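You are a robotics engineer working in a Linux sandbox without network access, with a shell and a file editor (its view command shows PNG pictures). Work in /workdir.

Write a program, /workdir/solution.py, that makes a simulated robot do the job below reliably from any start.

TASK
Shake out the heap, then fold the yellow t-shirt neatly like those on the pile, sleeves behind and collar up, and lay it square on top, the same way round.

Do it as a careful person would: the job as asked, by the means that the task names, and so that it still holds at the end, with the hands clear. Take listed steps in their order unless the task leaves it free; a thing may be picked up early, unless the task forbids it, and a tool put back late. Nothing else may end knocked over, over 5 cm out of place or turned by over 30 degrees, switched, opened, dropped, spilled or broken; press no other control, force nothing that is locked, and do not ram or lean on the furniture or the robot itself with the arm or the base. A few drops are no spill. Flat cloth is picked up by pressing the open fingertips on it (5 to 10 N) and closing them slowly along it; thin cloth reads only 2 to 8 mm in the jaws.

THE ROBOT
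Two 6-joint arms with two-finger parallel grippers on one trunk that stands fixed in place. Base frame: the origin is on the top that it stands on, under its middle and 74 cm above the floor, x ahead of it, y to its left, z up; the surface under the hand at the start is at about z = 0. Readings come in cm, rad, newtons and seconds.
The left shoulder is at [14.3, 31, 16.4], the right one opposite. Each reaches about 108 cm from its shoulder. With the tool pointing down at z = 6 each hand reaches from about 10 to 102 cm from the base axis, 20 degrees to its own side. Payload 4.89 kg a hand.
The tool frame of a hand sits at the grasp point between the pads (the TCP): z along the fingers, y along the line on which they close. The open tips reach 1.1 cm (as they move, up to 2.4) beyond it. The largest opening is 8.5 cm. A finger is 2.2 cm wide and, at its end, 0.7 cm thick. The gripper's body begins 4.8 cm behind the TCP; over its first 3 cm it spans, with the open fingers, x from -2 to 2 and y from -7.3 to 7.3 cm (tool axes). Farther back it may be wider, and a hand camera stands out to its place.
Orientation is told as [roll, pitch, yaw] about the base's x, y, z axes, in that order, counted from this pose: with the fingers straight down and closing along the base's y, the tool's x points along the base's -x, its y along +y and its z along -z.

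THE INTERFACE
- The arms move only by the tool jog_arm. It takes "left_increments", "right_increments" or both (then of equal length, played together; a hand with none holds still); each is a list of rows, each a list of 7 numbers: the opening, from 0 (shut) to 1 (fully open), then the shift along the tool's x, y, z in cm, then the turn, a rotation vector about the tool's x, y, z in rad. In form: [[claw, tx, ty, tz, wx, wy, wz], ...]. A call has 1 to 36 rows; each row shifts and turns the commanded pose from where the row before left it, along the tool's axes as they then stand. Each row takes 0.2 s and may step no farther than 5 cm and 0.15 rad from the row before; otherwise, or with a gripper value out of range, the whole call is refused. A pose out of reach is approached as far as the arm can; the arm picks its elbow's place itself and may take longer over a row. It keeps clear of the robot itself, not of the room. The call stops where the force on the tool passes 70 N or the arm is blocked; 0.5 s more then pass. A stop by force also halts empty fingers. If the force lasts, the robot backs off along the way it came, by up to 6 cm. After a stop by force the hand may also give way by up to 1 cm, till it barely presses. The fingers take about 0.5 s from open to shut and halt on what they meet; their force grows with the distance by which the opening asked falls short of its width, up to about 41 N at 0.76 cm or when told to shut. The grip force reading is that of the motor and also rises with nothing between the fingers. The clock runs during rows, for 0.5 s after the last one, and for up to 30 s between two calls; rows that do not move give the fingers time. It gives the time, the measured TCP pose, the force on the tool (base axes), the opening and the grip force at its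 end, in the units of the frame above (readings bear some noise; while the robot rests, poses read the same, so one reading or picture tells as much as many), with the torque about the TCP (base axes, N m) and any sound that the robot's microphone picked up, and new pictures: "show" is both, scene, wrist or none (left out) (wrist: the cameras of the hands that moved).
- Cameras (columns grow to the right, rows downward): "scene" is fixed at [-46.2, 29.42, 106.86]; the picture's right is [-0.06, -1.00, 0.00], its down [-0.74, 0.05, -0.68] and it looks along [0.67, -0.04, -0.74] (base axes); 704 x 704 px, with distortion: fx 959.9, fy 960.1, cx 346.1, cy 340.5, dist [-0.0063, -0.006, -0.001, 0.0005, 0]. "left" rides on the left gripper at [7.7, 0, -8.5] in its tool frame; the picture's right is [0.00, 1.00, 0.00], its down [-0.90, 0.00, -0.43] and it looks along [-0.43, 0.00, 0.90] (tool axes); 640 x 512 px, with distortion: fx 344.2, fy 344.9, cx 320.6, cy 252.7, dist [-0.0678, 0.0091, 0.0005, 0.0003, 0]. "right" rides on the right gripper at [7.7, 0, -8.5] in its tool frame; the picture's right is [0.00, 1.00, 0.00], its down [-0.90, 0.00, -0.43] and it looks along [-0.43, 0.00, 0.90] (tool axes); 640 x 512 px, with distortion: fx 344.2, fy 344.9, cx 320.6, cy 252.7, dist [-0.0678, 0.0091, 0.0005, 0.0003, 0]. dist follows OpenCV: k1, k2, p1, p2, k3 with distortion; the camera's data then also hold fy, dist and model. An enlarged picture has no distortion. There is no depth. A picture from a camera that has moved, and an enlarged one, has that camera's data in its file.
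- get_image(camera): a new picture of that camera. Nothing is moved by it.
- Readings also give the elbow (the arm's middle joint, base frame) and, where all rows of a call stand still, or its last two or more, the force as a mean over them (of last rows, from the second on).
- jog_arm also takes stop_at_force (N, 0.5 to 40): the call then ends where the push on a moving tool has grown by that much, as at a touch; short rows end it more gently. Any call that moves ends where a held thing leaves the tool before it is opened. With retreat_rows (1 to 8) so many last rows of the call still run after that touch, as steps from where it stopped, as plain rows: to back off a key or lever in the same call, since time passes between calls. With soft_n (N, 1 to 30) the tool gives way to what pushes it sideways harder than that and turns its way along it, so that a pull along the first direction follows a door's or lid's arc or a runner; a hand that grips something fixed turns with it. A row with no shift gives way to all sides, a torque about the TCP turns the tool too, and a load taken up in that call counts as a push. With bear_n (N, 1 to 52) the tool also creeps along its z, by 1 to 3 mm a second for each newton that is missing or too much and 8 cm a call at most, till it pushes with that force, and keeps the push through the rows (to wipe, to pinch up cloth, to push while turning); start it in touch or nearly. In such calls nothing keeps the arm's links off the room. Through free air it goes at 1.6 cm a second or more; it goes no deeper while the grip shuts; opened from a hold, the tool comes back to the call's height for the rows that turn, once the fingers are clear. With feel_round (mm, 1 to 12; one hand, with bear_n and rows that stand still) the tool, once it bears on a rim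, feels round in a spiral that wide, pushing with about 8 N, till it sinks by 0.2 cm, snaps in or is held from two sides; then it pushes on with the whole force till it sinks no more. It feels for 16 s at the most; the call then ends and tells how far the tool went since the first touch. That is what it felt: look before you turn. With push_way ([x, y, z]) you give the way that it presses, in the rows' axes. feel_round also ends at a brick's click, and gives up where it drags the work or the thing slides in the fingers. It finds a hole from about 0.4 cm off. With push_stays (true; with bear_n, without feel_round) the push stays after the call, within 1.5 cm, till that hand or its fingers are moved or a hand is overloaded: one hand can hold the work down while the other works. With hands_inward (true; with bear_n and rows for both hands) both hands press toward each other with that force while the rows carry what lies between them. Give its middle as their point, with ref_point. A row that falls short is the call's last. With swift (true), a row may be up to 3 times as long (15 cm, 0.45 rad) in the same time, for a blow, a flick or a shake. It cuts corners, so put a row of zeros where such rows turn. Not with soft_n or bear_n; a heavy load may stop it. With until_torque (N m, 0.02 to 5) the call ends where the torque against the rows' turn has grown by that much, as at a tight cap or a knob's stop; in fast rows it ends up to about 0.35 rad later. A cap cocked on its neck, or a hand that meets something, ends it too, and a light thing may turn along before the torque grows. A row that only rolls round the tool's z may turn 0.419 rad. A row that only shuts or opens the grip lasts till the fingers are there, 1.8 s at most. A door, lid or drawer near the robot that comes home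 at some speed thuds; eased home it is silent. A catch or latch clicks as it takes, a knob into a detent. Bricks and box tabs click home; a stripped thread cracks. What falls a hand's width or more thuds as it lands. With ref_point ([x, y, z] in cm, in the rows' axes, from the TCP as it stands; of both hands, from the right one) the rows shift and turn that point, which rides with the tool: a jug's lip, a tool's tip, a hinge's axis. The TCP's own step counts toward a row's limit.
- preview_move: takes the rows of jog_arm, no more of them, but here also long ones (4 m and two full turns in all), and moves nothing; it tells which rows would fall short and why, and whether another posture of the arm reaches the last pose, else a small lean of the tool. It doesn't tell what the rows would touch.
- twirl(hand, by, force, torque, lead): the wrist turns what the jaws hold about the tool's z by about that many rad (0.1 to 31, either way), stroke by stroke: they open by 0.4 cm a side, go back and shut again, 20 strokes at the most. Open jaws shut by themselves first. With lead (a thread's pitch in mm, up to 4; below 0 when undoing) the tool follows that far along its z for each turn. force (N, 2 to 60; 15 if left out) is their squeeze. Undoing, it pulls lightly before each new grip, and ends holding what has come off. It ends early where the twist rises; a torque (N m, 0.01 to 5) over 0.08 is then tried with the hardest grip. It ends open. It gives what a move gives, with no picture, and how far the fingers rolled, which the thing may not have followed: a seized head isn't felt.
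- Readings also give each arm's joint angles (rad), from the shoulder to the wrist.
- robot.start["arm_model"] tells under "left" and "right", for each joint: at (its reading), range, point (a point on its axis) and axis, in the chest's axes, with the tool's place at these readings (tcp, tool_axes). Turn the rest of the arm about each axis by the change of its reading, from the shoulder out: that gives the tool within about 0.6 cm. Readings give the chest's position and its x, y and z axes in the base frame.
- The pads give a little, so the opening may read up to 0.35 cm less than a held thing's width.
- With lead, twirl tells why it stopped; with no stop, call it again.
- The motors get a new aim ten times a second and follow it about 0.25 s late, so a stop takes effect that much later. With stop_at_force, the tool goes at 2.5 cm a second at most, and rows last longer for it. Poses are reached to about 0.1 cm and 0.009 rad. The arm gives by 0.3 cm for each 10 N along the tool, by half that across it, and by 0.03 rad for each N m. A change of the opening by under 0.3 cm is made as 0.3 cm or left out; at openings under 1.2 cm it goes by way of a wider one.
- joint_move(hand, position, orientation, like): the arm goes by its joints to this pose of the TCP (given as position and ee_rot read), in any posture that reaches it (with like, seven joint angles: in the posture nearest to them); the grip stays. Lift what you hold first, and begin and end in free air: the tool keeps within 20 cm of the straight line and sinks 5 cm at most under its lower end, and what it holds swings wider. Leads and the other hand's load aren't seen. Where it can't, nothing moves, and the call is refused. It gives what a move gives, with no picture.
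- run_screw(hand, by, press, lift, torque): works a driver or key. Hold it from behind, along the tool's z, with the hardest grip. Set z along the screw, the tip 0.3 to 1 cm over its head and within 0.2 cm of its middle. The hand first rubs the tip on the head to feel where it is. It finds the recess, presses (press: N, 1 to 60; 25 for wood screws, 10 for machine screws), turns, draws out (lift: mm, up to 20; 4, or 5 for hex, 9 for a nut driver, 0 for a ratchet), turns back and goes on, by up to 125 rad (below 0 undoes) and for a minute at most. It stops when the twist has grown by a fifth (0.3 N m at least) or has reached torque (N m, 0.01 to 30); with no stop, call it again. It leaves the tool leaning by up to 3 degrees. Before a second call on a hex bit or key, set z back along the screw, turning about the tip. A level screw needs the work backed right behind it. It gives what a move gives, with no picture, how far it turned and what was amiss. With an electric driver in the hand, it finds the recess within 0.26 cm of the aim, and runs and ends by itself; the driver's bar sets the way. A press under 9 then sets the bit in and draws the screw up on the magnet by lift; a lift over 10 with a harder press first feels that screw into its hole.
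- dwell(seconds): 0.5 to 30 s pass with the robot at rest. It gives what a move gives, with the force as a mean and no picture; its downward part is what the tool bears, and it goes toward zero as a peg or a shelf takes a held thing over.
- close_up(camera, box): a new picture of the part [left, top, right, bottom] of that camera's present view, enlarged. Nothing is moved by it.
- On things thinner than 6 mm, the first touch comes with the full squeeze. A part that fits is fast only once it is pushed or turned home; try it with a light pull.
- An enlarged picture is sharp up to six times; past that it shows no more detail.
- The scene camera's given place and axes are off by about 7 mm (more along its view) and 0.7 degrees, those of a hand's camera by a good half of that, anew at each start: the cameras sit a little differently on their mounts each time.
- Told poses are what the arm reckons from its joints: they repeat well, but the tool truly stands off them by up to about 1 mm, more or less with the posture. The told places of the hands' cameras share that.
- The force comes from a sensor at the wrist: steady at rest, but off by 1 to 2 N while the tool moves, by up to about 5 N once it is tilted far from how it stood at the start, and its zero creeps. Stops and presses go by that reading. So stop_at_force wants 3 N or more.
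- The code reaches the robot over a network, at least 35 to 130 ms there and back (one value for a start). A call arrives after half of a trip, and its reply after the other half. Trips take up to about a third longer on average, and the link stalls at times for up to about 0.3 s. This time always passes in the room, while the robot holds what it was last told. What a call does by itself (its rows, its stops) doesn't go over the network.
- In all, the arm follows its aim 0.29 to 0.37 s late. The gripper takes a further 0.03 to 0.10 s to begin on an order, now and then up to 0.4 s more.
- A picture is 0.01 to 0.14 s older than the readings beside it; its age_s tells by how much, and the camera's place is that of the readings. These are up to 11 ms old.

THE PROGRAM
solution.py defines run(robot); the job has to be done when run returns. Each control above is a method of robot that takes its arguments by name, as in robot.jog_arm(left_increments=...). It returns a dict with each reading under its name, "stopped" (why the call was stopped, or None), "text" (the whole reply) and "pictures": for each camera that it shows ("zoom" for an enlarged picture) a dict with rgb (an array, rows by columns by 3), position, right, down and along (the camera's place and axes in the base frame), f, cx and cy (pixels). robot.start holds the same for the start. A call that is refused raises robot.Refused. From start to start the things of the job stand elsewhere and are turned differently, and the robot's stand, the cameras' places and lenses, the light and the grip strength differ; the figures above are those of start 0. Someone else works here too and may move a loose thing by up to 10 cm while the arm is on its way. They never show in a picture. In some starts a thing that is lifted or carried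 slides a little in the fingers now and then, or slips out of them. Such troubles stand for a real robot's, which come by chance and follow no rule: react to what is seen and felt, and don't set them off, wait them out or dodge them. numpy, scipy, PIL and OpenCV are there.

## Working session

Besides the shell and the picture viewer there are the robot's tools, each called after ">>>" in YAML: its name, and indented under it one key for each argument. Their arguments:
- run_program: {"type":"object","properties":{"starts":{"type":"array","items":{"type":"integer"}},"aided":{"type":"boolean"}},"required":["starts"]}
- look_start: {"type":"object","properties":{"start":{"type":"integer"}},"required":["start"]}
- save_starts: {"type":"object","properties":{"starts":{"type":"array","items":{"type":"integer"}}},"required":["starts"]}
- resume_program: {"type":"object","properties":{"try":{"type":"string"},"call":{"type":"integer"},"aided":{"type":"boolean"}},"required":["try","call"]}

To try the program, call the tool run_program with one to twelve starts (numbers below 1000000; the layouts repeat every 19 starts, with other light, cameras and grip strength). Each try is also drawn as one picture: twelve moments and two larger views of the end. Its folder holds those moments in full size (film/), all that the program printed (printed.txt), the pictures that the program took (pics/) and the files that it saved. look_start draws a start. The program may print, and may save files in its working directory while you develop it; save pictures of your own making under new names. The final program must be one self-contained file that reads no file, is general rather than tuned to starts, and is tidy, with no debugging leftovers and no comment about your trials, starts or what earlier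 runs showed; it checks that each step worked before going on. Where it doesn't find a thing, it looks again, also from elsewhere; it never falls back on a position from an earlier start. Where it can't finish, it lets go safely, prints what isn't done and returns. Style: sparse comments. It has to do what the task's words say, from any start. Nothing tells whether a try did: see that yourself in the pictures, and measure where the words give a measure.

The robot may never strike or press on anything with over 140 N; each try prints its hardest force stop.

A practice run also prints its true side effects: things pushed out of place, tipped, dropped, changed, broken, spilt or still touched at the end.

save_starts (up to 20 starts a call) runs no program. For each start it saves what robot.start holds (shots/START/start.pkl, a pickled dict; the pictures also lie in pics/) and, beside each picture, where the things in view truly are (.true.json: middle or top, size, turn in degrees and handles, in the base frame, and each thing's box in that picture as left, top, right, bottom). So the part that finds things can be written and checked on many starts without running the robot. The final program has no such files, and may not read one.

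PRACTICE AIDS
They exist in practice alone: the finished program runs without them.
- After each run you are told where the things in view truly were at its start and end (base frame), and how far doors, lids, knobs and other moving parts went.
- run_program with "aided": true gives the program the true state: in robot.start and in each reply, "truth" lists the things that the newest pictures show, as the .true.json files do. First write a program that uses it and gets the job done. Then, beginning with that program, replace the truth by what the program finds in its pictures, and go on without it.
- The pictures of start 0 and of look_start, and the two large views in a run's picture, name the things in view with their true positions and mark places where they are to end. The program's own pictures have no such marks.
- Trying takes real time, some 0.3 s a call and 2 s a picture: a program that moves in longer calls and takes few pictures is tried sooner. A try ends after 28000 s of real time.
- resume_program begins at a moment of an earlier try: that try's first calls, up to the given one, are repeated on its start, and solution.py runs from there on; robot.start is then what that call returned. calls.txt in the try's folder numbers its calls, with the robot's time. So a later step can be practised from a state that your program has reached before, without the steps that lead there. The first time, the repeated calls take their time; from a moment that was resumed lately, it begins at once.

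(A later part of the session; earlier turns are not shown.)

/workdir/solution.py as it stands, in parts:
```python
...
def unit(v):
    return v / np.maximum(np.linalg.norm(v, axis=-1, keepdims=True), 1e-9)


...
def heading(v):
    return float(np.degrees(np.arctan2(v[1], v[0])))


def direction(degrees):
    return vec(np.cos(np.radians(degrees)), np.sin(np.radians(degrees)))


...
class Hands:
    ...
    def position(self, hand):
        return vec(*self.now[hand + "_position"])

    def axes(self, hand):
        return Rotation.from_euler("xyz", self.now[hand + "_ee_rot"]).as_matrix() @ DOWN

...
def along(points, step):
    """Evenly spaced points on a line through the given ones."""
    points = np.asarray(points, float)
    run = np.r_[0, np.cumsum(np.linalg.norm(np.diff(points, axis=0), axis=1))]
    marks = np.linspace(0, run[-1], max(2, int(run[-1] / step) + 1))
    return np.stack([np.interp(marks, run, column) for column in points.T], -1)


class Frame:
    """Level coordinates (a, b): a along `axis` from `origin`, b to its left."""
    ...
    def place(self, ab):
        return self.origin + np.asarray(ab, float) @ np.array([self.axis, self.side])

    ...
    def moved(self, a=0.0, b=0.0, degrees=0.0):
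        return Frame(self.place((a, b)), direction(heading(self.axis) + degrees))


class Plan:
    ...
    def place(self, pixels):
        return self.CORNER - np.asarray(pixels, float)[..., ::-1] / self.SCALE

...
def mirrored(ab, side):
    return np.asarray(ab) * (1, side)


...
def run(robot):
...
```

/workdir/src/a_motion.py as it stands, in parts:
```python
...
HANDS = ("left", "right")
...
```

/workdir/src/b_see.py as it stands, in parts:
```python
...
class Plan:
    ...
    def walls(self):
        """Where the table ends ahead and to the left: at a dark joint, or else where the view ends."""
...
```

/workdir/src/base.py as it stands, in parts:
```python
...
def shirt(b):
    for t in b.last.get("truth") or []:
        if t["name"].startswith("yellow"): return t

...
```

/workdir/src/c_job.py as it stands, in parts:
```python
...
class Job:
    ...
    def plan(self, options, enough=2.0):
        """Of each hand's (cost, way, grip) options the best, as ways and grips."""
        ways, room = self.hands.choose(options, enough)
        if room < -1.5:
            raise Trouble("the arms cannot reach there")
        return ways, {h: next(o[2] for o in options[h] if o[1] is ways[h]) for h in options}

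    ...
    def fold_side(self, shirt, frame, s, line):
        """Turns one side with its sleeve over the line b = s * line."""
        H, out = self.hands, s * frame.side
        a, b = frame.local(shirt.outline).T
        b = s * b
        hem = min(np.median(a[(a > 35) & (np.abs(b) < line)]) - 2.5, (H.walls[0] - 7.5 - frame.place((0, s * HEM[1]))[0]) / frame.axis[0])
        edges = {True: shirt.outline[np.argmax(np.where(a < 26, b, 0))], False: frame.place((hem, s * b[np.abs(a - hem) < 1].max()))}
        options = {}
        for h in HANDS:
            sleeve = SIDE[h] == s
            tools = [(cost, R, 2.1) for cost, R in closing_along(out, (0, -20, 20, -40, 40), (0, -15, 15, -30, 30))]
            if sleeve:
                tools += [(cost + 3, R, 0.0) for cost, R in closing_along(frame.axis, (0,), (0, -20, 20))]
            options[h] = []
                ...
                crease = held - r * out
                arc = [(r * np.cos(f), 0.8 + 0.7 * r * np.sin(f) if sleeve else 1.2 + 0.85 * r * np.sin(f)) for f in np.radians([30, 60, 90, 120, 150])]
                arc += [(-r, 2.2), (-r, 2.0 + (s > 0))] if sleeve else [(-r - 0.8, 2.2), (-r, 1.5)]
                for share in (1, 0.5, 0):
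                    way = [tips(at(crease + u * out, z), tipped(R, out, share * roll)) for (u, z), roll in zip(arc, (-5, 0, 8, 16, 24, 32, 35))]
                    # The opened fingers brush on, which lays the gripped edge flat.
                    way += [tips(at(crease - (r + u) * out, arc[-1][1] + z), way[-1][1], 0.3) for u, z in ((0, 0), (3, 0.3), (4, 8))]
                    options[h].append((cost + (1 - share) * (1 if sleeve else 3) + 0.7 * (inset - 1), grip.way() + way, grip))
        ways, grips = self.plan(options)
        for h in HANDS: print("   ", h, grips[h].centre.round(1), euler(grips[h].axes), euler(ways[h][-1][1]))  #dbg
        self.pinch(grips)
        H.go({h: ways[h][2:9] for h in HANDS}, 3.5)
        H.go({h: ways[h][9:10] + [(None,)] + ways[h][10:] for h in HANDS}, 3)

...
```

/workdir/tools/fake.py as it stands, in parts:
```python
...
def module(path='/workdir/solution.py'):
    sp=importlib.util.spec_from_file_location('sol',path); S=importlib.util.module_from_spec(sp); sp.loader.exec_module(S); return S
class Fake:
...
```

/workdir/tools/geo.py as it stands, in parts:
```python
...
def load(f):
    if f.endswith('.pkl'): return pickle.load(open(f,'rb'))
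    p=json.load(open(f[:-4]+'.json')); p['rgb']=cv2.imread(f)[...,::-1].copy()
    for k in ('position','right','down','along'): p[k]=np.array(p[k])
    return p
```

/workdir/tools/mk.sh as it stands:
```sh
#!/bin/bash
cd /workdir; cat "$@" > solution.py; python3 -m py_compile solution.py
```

```bash
cd /workdir; cat > tools/dry.py <<'E'
"""dry.py starts... : runs solution.py on a kinematic stand-in with an idealised shirt."""
import sys,os,pickle,json,glob,time,io,contextlib,traceback; sys.path.insert(0,'/workdir/tools')
from fake import *
S=module(); os.makedirs('/tmp/fk',exist_ok=True); os.chdir('/tmp/fk'); S.keep=lambda *a:None; S.note=lambda *a:None
WALL={**{k:55.5 for k in (7,9,10,11,12,13,14,17,18)},**{k:65.3 for k in (1,3,4,5,6,8,15,16)},0:75,2:75}
GUESS={5:((26,-28),-15),7:((30,-30),20),9:((20,-28),-25)}
def layout(s):
    T={t['name']:t for f in glob.glob(f'/workdir/shots/{s}/pics/*.true.json') for t in json.load(open(f))['things']}
    b=T.get('folded blue t-shirt'); c,d=(b['centre'][:2],b['yaw']+90) if b else GUESS[s]
    return np.array(T['yellow t-shirt']['centre'][:2]),S.Frame(c,S.direction(d))
Y=(160,120,25)
half=np.array([S.NAPE,(1.2,3),S.NECK,S.SHOULDER,S.CUFF,S.CUFF_END,S.ARMPIT,S.HEM-(2,0)]); full=np.vstack([half,half[::-1]*(1,-1)])
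def one(s):
    heap,PF=layout(s); st=dict(cloth=[heap+9*S.direction(a) for a in range(0,360,20)],z=5,n=0)
    def draw(F):
        w=WALL[s]; out=[([(63.7,-90),(64.3,-90),(64.3,90),(63.7,90)],0,(100,90,80)),([(0,w-.3),(70,w-.3),(70,w+.3),(0,w+.3)],0,(100,90,80))]
        out.append((PF.place([(-12.2,-10.75),(10,-10.75),(12.2,-5.5),(11,0),(12.2,5.5),(10,10.75),(-12.2,10.75)]),6.2,(50,75,130)))
        out.append((PF.place([(7,-4),(7.5,-4),(7.5,4),(7,4)]),6.2,(40,60,104)))
        return out+[(st['cloth'],st['z'],Y)]
    F=Fake(S,s,draw); J=S.Job
    class T(J):
        def shake(self,hands,d):
            J.shake(self,hands,d)
            if len(hands)==1: st['pending']=hands[0]
        def view(self,hand,z=0.6):
            h=st.pop('pending',None)
            if h:
                E=self.hands.position(h)[:2] if self.hands.claw[h]==0 else np.array([51,-16.]); st['n']+=1
                w=S.unit(np.array([2,-48.]) if E[1]>10 else np.array([-7,48.])); G=S.Frame(E,w)
                st['cloth']=G.place([(0,2),(10,9),(26,11),(27,0),(26,-11),(10,-9),(0,-2)] if st['n']==1 else [(0,1),(35,10),(50,-2),(35,-10),(0,-1)] if st['n']==2 else [(0,1),(25,10),(40,5),(53,7),(51,-8),(30,-10),(0,-1)]); st['z']=1
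            return J.view(self,hand,z)
        def lay_across(self):
            J.lay_across(self); L,R=[(self.hands.position(h)+2.4*self.hands.axes(h)[:,2])[:2] for h in S.HANDS]
            G=S.Frame(L+(0,2),S.direction(S.heading(R-L)-S.heading(S.mirrored(S.HEM,-1)-S.CUFF))).moved(*-S.CUFF)
            st['cloth']=G.place(np.vstack([half[:5],[S.mirrored(S.HEM,-1)],half[6::-1]*(1,-1)]))
        def lay_flat(self,*a):
            J.lay_flat(self,*a); st['G']=S.Frame((14,self.lane),S.direction(0)); st['ab']=full.copy(); st['cloth']=st['G'].place(full)
        def fold_side(self,sh,fr,s_,line):
            J.fold_side(self,sh,fr,s_,line); ab=st['ab']=S.along(st['ab'],.3); ab[:,1]=s_*np.minimum(s_*ab[:,1],9); st['cloth']=st['G'].place(ab)
        def look(self,z=.6):
            if z==2: st['ab'][:,0]=np.minimum(st['ab'][:,0],21.5); st['cloth']=st['G'].place(st['ab']); st['z']=2
            return J.look(self,z)
        def stacked_well(self,*a):
            st['cloth']=PF.place([(-12,-10.5),(12,-10.5),(12,10.5),(-12,10.5)]); st['z']=8; return J.stacked_well(self,*a)
    for name in 'survey take_heap pass_on lay_across lay_flat fold_side fold_up stack stacked_well'.split():
        def wrapd(f,name=name):
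            def g(self,*a,**k): print(f'@{F.st["time_s"]:.0f} {name}'); return f(self,*a,**k)
            return g
        setattr(T,name,wrapd(getattr(T,name)))
    S.Job=T; t=time.time()
    try: S.run(F)
    except Exception: traceback.print_exc(file=sys.stdout)
    finally: S.Job=J
    print('time',round(F.st['time_s']),'cpu',round(time.time()-t))
quiet='-q' in sys.argv
for s in [int(a) for a in sys.argv[1:] if a!='-q']:
    print('=====',s); buf=io.StringIO()
    with contextlib.redirect_stdout(buf): one(s)
    at=''
    for l in buf.getvalue().splitlines():
        if not quiet: print(l); continue
        if l.startswith('@'): at=l; continue
        if 'choose' in l and float(l.split()[2])>0.9 and float(l.split()[4])<6: continue
        if l.startswith('    ') and 'choose' not in l and 'File' not in l: continue
        print(at,l)
E
python tools/dry.py 14
```

```text
===== 14
@0 survey
walls [64.  55.5]
    choose: room 13.8 cost 0.0
pile [ 14.8 -19.7] -5.9 [24.4 21.6  5.8]
@4 take_heap
    choose: room 2.4 cost 0.0
@8 pass_on
    choose: room 9.0 cost 0.1
    length 25.8
@25 pass_on
    choose: room 5.2 cost 0.3
    length 47.1
@42 pass_on
    choose: room 9.0 cost 0.1
    length 51.2
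@61 lay_across
    choose: room 3.0 cost -32.0
    across [(array([25., 34., 36.]), array([56., 37.,  4.])), (array([ 25., -18.,  36.]), array([ 56., -15.,   4.]))]
    neck fits [0.11, 0.36, 0.15]
    flat? sides 4.51 hem [30.1 44.2] sleeves -26.0 26.2 [30.2 26.6] -37.9
@73 lay_flat
    choose: room 4.1 cost 0.0
    neck fits [0.1, 0.12, 0.11]
    flat? sides 0.26 hem [45.1 45.2] sleeves -26.1 26.1 [13.8 20. ] -0.1
@95 fold_side
    choose: room 1.0 cost 4.5
    left [56.5  4. ] [  0. -15.  40.] [-26.   8.  42.]
    right [27.5 -5.1] [ 0.  0. 40.] [ 0.  0. 40.]
    side -1 edge [8.9 9.  9.1] hem 44.9
@109 fold_side
    choose: room 0.7 cost 1.3
    left [27.7 44.9] [  0.   0. -20.] [ 33.  11. -17.]
    right [56.4 35.8] [ -0. -15.  -0.] [ 36. -12.  -9.]
  tight 0.9 (0.9, 'right', 'rail', 'box', 2)
  tight 1.0 (1.0, 'right', 'rail', 'box', 11)
  tight 1.0 (1.0, 'arms', 'box-w2', 6)
    side 1 edge [8.8 8.9 9. ] hem 44.9
@124 fold_up
    choose: room 1.9 cost 3.5
    choose: room 1.6 cost 1.3
    packet a [ 0.3 21.3] b [-9.1  8.9] hem-nose 23.3
@137 stack
    choose: room 5.2 cost 0.0
pile [ 14.8 -19.7] -6.0 [24.4 21.6  5.8]
    choose: room 2.5 cost 1.8
    place [array([-13., -13., -95.]), array([-34.,   8.,  82.])]
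@156 stacked_well
    choose: room 5.2 cost 0.0
    edges off (rear, right / front, left) [[0.2, 0.3], [-0.1, -0.3]] fill 1.02
done
time 161 cpu 6
```

```bash
cd /workdir; (python tools/dry.py -q 0 1 2 3 4 5 6 7 8 > /tmp/d1.txt &  python tools/dry.py -q 9 10 11 12 13 15 16 17 18 > /tmp/d2.txt; wait); cat /tmp/d1.txt /tmp/d2.txt | grep -v "survey walls\|stack pile\|well done" | cut -c1-130
```

```text
===== 0
@0 survey pile [ 22.8 -15.4] 31.0 [24.4 21.6  5.7]
@99 fold_side     choose: room -1.0 cost 4.1
@99 fold_side   tight -0.8 (-0.8, 'right', 'pile', 'tips', 2)
@99 fold_side   tight -0.5 (-0.5, 'arms', 'sh-cam', 11)
@99 fold_side   tight -1.0 (-1.0, 'arms', 'sh-cam', 4)
@99 fold_side   tight travel 0.7 (0.7, 'arms', 'up-cam', 0)
@112 fold_side   tight travel 0.8 (0.8, 'arms', 'palm-cam', 0)
@159 stacked_well time 162 cpu 7
===== 1
@0 survey pile [ 18.  -17.6] 7.8 [24.2 21.4  6.2]
@96 fold_side     choose: room 0.9 cost 5.6
@96 fold_side   tight 0.9 (0.9, 'right', 'pile', 'heel', 2)
@108 fold_side   tight 0.9 (0.9, 'right', 'rail', 'box', 2)
@155 stacked_well time 158 cpu 7
===== 2
@0 survey pile [ 22.5 -14.1] -27.2 [24.3 21.6  5.8]
@99 fold_side     choose: room 0.4 cost 5.6
@99 fold_side   tight 0.8 (0.8, 'arms', 'w2-box', 5)
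@99 fold_side   tight 0.4 (0.4, 'arms', 'w2-fore', 6)
@112 fold_side   tight travel 0.8 (0.8, 'arms', 'palm-cam', 0)
@160 stacked_well time 163 cpu 8
===== 3
@0 survey pile [ 28.7 -20.3] -23.0 [24.3 21.5  5.9]
@3 take_heap   tight travel 1.0 (1.0, 'arms', 'tips-w1', 5)
@108 fold_side   tight 0.9 (0.9, 'right', 'rail', 'box', 2)
@156 stacked_well time 158 cpu 7
===== 4
@0 survey pile [ 25.8 -21.8] 11.7 [24.3 21.5  5.9]
@96 fold_side     choose: room 0.8 cost 3.8
@96 fold_side   tight 0.8 (0.8, 'left', 'rail', 'box', 2)
@96 fold_side   tight 0.8 (0.8, 'left', 'rail', 'box', 9)
@96 fold_side   tight 0.8 (0.8, 'left', 'rail', 'box', 4)
@110 fold_side     choose: room 0.7 cost 1.3
@110 fold_side   tight 0.9 (0.9, 'right', 'rail', 'box', 2)
@110 fold_side   tight 1.0 (1.0, 'right', 'rail', 'box', 11)
@110 fold_side   tight 0.9 (0.9, 'arms', 'box-w2', 6)
@157 stacked_well time 160 cpu 8
===== 5
@0 survey pile [ 25.9 -28. ] -14.9 [24.3 21.5  5.9]
@96 fold_side     choose: room 0.7 cost 3.5
@96 fold_side   tight 0.9 (0.9, 'left', 'rail', 'box', 2)
@96 fold_side   tight 0.8 (0.8, 'arms', 'w2-cam', 11)
@96 fold_side   tight 0.9 (0.9, 'left', 'rail', 'box', 4)
@110 fold_side     choose: room 0.6 cost 1.3
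@110 fold_side   tight 0.9 (0.9, 'right', 'rail', 'box', 2)
@110 fold_side   tight 0.9 (0.9, 'right', 'rail', 'box', 11)
@110 fold_side   tight 0.8 (0.8, 'arms', 'box-w2', 6)
@158 stacked_well time 161 cpu 8
===== 6
@0 survey pile [ 18.8 -14.4] -1.0 [24.1 21.3  6.2]
@96 fold_side     choose: room 0.4 cost 5.6
@96 fold_side   tight 0.8 (0.8, 'arms', 'w2-box', 5)
@96 fold_side   tight 0.4 (0.4, 'arms', 'w2-fore', 6)
@108 fold_side   tight travel 0.6 (0.6, 'arms', 'palm-cam', 0)
@156 stacked_well time 159 cpu 8
===== 7
@0 survey pile [ 30. -30.] 20.2 [24.4 21.6  5.8]
@95 fold_side     choose: room 0.7 cost 3.5
@95 fold_side   tight 0.9 (0.9, 'left', 'rail', 'box', 2)
@95 fold_side   tight 0.8 (0.8, 'left', 'rail', 'box', 12)
@95 fold_side   tight 0.9 (0.9, 'left', 'rail', 'box', 4)
@110 fold_side     choose: room 0.6 cost 1.3
@110 fold_side   tight 0.9 (0.9, 'right', 'rail', 'box', 2)
@110 fold_side   tight 1.0 (1.0, 'right', 'rail', 'box', 11)
@110 fold_side   tight 0.8 (0.8, 'arms', 'box-w2', 6)
@138 stack     choose: room 0.6 cost 2.8
@138 stack   tight 0.5 (0.5, 'arms', 'heel-sh', 3)
@157 stacked_well time 160 cpu 8
===== 8
@0 survey pile [ 22.1 -19.1] 15.1 [24.2 21.4  6.1]
@108 fold_side   tight 0.9 (0.9, 'right', 'rail', 'box', 2)
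@108 fold_side   tight 1.0 (1.0, 'left', 'own', 'cam', 2)
@155 stacked_well time 158 cpu 8
===== 9
@0 survey pile [ 19.9 -28. ] -25.1 [24.2 21.4  6. ]
@96 fold_side     choose: room 0.8 cost 3.8
@96 fold_side   tight 0.8 (0.8, 'arms', 'up-cam', 6)
@109 fold_side     choose: room 0.6 cost 1.3
@109 fold_side   tight 0.9 (0.9, 'right', 'rail', 'box', 2)
@109 fold_side   tight 1.0 (1.0, 'right', 'rail', 'box', 11)
@109 fold_side   tight 0.8 (0.8, 'arms', 'box-w2', 6)
@157 stacked_well time 160 cpu 8
===== 10
@0 survey pile [ 24.8 -22.9] -9.2 [24.3 21.5  5.9]
@108 fold_side     choose: room 0.6 cost 1.3
@108 fold_side   tight 0.9 (0.9, 'right', 'rail', 'box', 2)
@108 fold_side   tight 1.0 (1.0, 'right', 'rail', 'box', 11)
@108 fold_side   tight 0.8 (0.8, 'arms', 'box-w2', 6)
@156 stacked_well time 159 cpu 8
===== 11
@0 survey pile [ 30.8 -27.8] -6.0 [24.2 21.4  6.2]
@95 fold_side     choose: room 0.7 cost 3.5
@95 fold_side   tight 0.9 (0.9, 'left', 'rail', 'box', 2)
@95 fold_side   tight 0.8 (0.8, 'arms', 'w2-cam', 11)
@95 fold_side   tight 0.9 (0.9, 'left', 'rail', 'box', 4)
@110 fold_side     choose: room 0.6 cost 1.3
@110 fold_side   tight 0.9 (0.9, 'right', 'rail', 'box', 2)
@110 fold_side   tight 1.0 (1.0, 'right', 'rail', 'box', 11)
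@110 fold_side   tight 0.8 (0.8, 'arms', 'box-w2', 6)
@158 stacked_well time 161 cpu 8
===== 12
@0 survey pile [ 29.8 -22.2] 30.9 [24.3 21.5  6. ]
@95 fold_side     choose: room 0.9 cost 3.8
@95 fold_side   tight 0.9 (0.9, 'left', 'rail', 'box', 2)
@95 fold_side   tight 0.8 (0.8, 'left', 'rail', 'box', 12)
@95 fold_side   tight 0.9 (0.9, 'left', 'rail', 'box', 4)
@108 fold_side     choose: room 0.7 cost 1.3
@108 fold_side   tight 0.9 (0.9, 'right', 'rail', 'box', 2)
@108 fold_side   tight 1.0 (1.0, 'right', 'rail', 'box', 11)
@108 fold_side   tight 0.9 (0.9, 'arms', 'box-w2', 6)
@155 stacked_well time 158 cpu 8
===== 13
@0 survey pile [ 31.5 -23.2] 4.1 [24.4 21.6  5.8]
@94 fold_side     choose: room 0.9 cost 3.8
@94 fold_side   tight 0.9 (0.9, 'left', 'rail', 'box', 2)
@94 fold_side   tight 0.8 (0.8, 'left', 'rail', 'box', 12)
@94 fold_side   tight 0.9 (0.9, 'left', 'rail', 'box', 4)
@107 fold_side     choose: room 0.6 cost 1.3
@107 fold_side   tight 0.9 (0.9, 'right', 'rail', 'box', 2)
@107 fold_side   tight 1.0 (1.0, 'right', 'rail', 'box', 11)
@107 fold_side   tight 0.8 (0.8, 'arms', 'box-w2', 6)
@155 stacked_well time 158 cpu 8
===== 15
@0 survey pile [ 27.5 -25.4] 20.8 [24.3 21.4  6. ]
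@96 fold_side     choose: room 0.7 cost 3.5
@96 fold_side   tight 0.9 (0.9, 'left', 'rail', 'box', 2)
@96 fold_side   tight 0.8 (0.8, 'arms', 'w2-cam', 11)
@96 fold_side   tight 0.9 (0.9, 'left', 'rail', 'box', 4)
@110 fold_side     choose: room 0.6 cost 1.3
@110 fold_side   tight 0.9 (0.9, 'right', 'rail', 'box', 2)
@110 fold_side   tight 1.0 (1.0, 'right', 'rail', 'box', 11)
@110 fold_side   tight 0.8 (0.8, 'arms', 'box-w2', 6)
@158 stacked_well time 161 cpu 9
===== 16
@0 survey pile [ 21.5 -21.6] -4.2 [24.1 21.4  6.2]
@4 take_heap   tight travel 0.2 (0.2, 'arms', 'tips-w1', 5)
@96 fold_side     choose: room 0.8 cost 3.8
@96 fold_side   tight 0.8 (0.8, 'left', 'rail', 'box', 2)
@96 fold_side   tight 0.8 (0.8, 'left', 'rail', 'box', 9)
@96 fold_side   tight 0.8 (0.8, 'left', 'rail', 'box', 4)
@110 fold_side     choose: room 0.6 cost 1.3
@110 fold_side   tight 0.9 (0.9, 'right', 'rail', 'box', 2)
@110 fold_side   tight 1.0 (1.0, 'right', 'rail', 'box', 11)
@110 fold_side   tight 0.8 (0.8, 'arms', 'box-w2', 6)
@158 stacked_well time 161 cpu 9
===== 17
@0 survey pile [ 15.6 -21.4] -9.0 [24.2 21.4  6.2]
@109 fold_side     choose: room 0.6 cost 1.3
@109 fold_side   tight 0.9 (0.9, 'right', 'rail', 'box', 2)
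@109 fold_side   tight 1.0 (1.0, 'right', 'rail', 'box', 11)
@109 fold_side   tight 0.8 (0.8, 'arms', 'box-w2', 6)
@157 stacked_well time 161 cpu 8
===== 18
@0 survey pile [ 25.6 -21. ] 23.9 [24.2 21.3  6.2]
@95 fold_side   tight 1.0 (1.0, 'arms', 'up-w2', 3)
@108 fold_side     choose: room 0.7 cost 0.6
@108 fold_side   tight 0.9 (0.9, 'right', 'rail', 'box', 2)
@108 fold_side   tight 0.6 (0.6, 'left', 'own', 'cam', 2)
@108 fold_side   tight 1.0 (1.0, 'arms', 'box-w2', 6)
@108 fold_side   tight travel 0.9 (0.9, 'arms', 'box-w2', 0)
@156 stacked_well time 159 cpu 8
```

```bash
cd /workdir; python - <<'E'
s=open('src/c_job.py').read()
s=s.replace("(H.walls[0] - 7.5 - frame.place","(H.walls[0] - 8 - frame.place")
s=s.replace("        ways, grips = self.plan(options)\n        for h in HANDS: print","        ways, grips = self.plan(options, 1.2)\n        for h in HANDS: print")
open('src/c_job.py','w').write(s)
E
cat > tools/b.sh <<'E'
#!/bin/bash
cd /workdir; tools/mk.sh src/a_motion.py src/b_see.py src/dbg.py src/c_job.py
E
chmod +x tools/b.sh; tools/b.sh; python tools/dry.py 0 6 14 18 | grep -v choose | grep "===\|left\|right\|time" | cut -c1-120
```

```text
===== 0
    left [56. 10.] [ 0.  0. 40.] [-28.  22.  34.]
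    right [27.5  2.4] [ 0. 15. -0.] [-18.  14.  -5.]
  tight -1.0 (-1.0, 'left', 'rail', 'box', 2)
  tight -1.0 (-1.0, 'left', 'rail', 'box', 10)
  tight -0.9 (-0.9, 'left', 'rail', 'box', 4)
    left [27.7 50.9] [ 0.  0. -0.] [35.  0. -0.]
    right [56.  41.8] [ -0. -15.  40.] [ 32. -35.  26.]
    edges off (rear, right / front, left) [[0.3, 0.3], [-0.2, -0.3]] fill 1.02
time 161 cpu 7
===== 6
    left [56.   9.7] [  0. -15.  40.] [-13.  -3.  42.]
    right [27.5  2. ] [ 0.  0. -0.] [ 0.  0. -0.]
    left [27.7 50.6] [ 0.  0. -0.] [35.  0. -0.]
    right [56.  41.5] [  0. -15.  40.] [ 32. -35.  26.]
    edges off (rear, right / front, left) [[0.2, 0.3], [-0.2, -0.4]] fill 1.02
time 158 cpu 7
===== 14
    left [56.  4.] [  0. -15.  40.] [-26.   8.  42.]
    right [27.5 -5.1] [ 0.  0. 40.] [ 0.  0. 40.]
    left [27.7 44.9] [  0.   0. -20.] [ 33.  11. -17.]
    right [56.  35.8] [ -0. -15.  -0.] [ 36. -12.  -9.]
    edges off (rear, right / front, left) [[0.2, 0.3], [-0.1, -0.3]] fill 1.02
time 161 cpu 7
===== 18
    left [56.   5.5] [  0. -15.  40.] [-26.   8.  42.]
    right [27.5 -3.6] [  0.   0. -40.] [  0.   0. -40.]
    left [27.7 46.4] [ 0.  0. -0.] [35.  0. -0.]
    right [56.  37.3] [  0. -15.  -0.] [ 36. -12.  -9.]
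  tight 0.6 (0.6, 'left', 'own', 'cam', 2)
    edges off (rear, right / front, left) [[0.3, 0.3], [-0.2, -0.3]] fill 1.02
time 159 cpu 5
```

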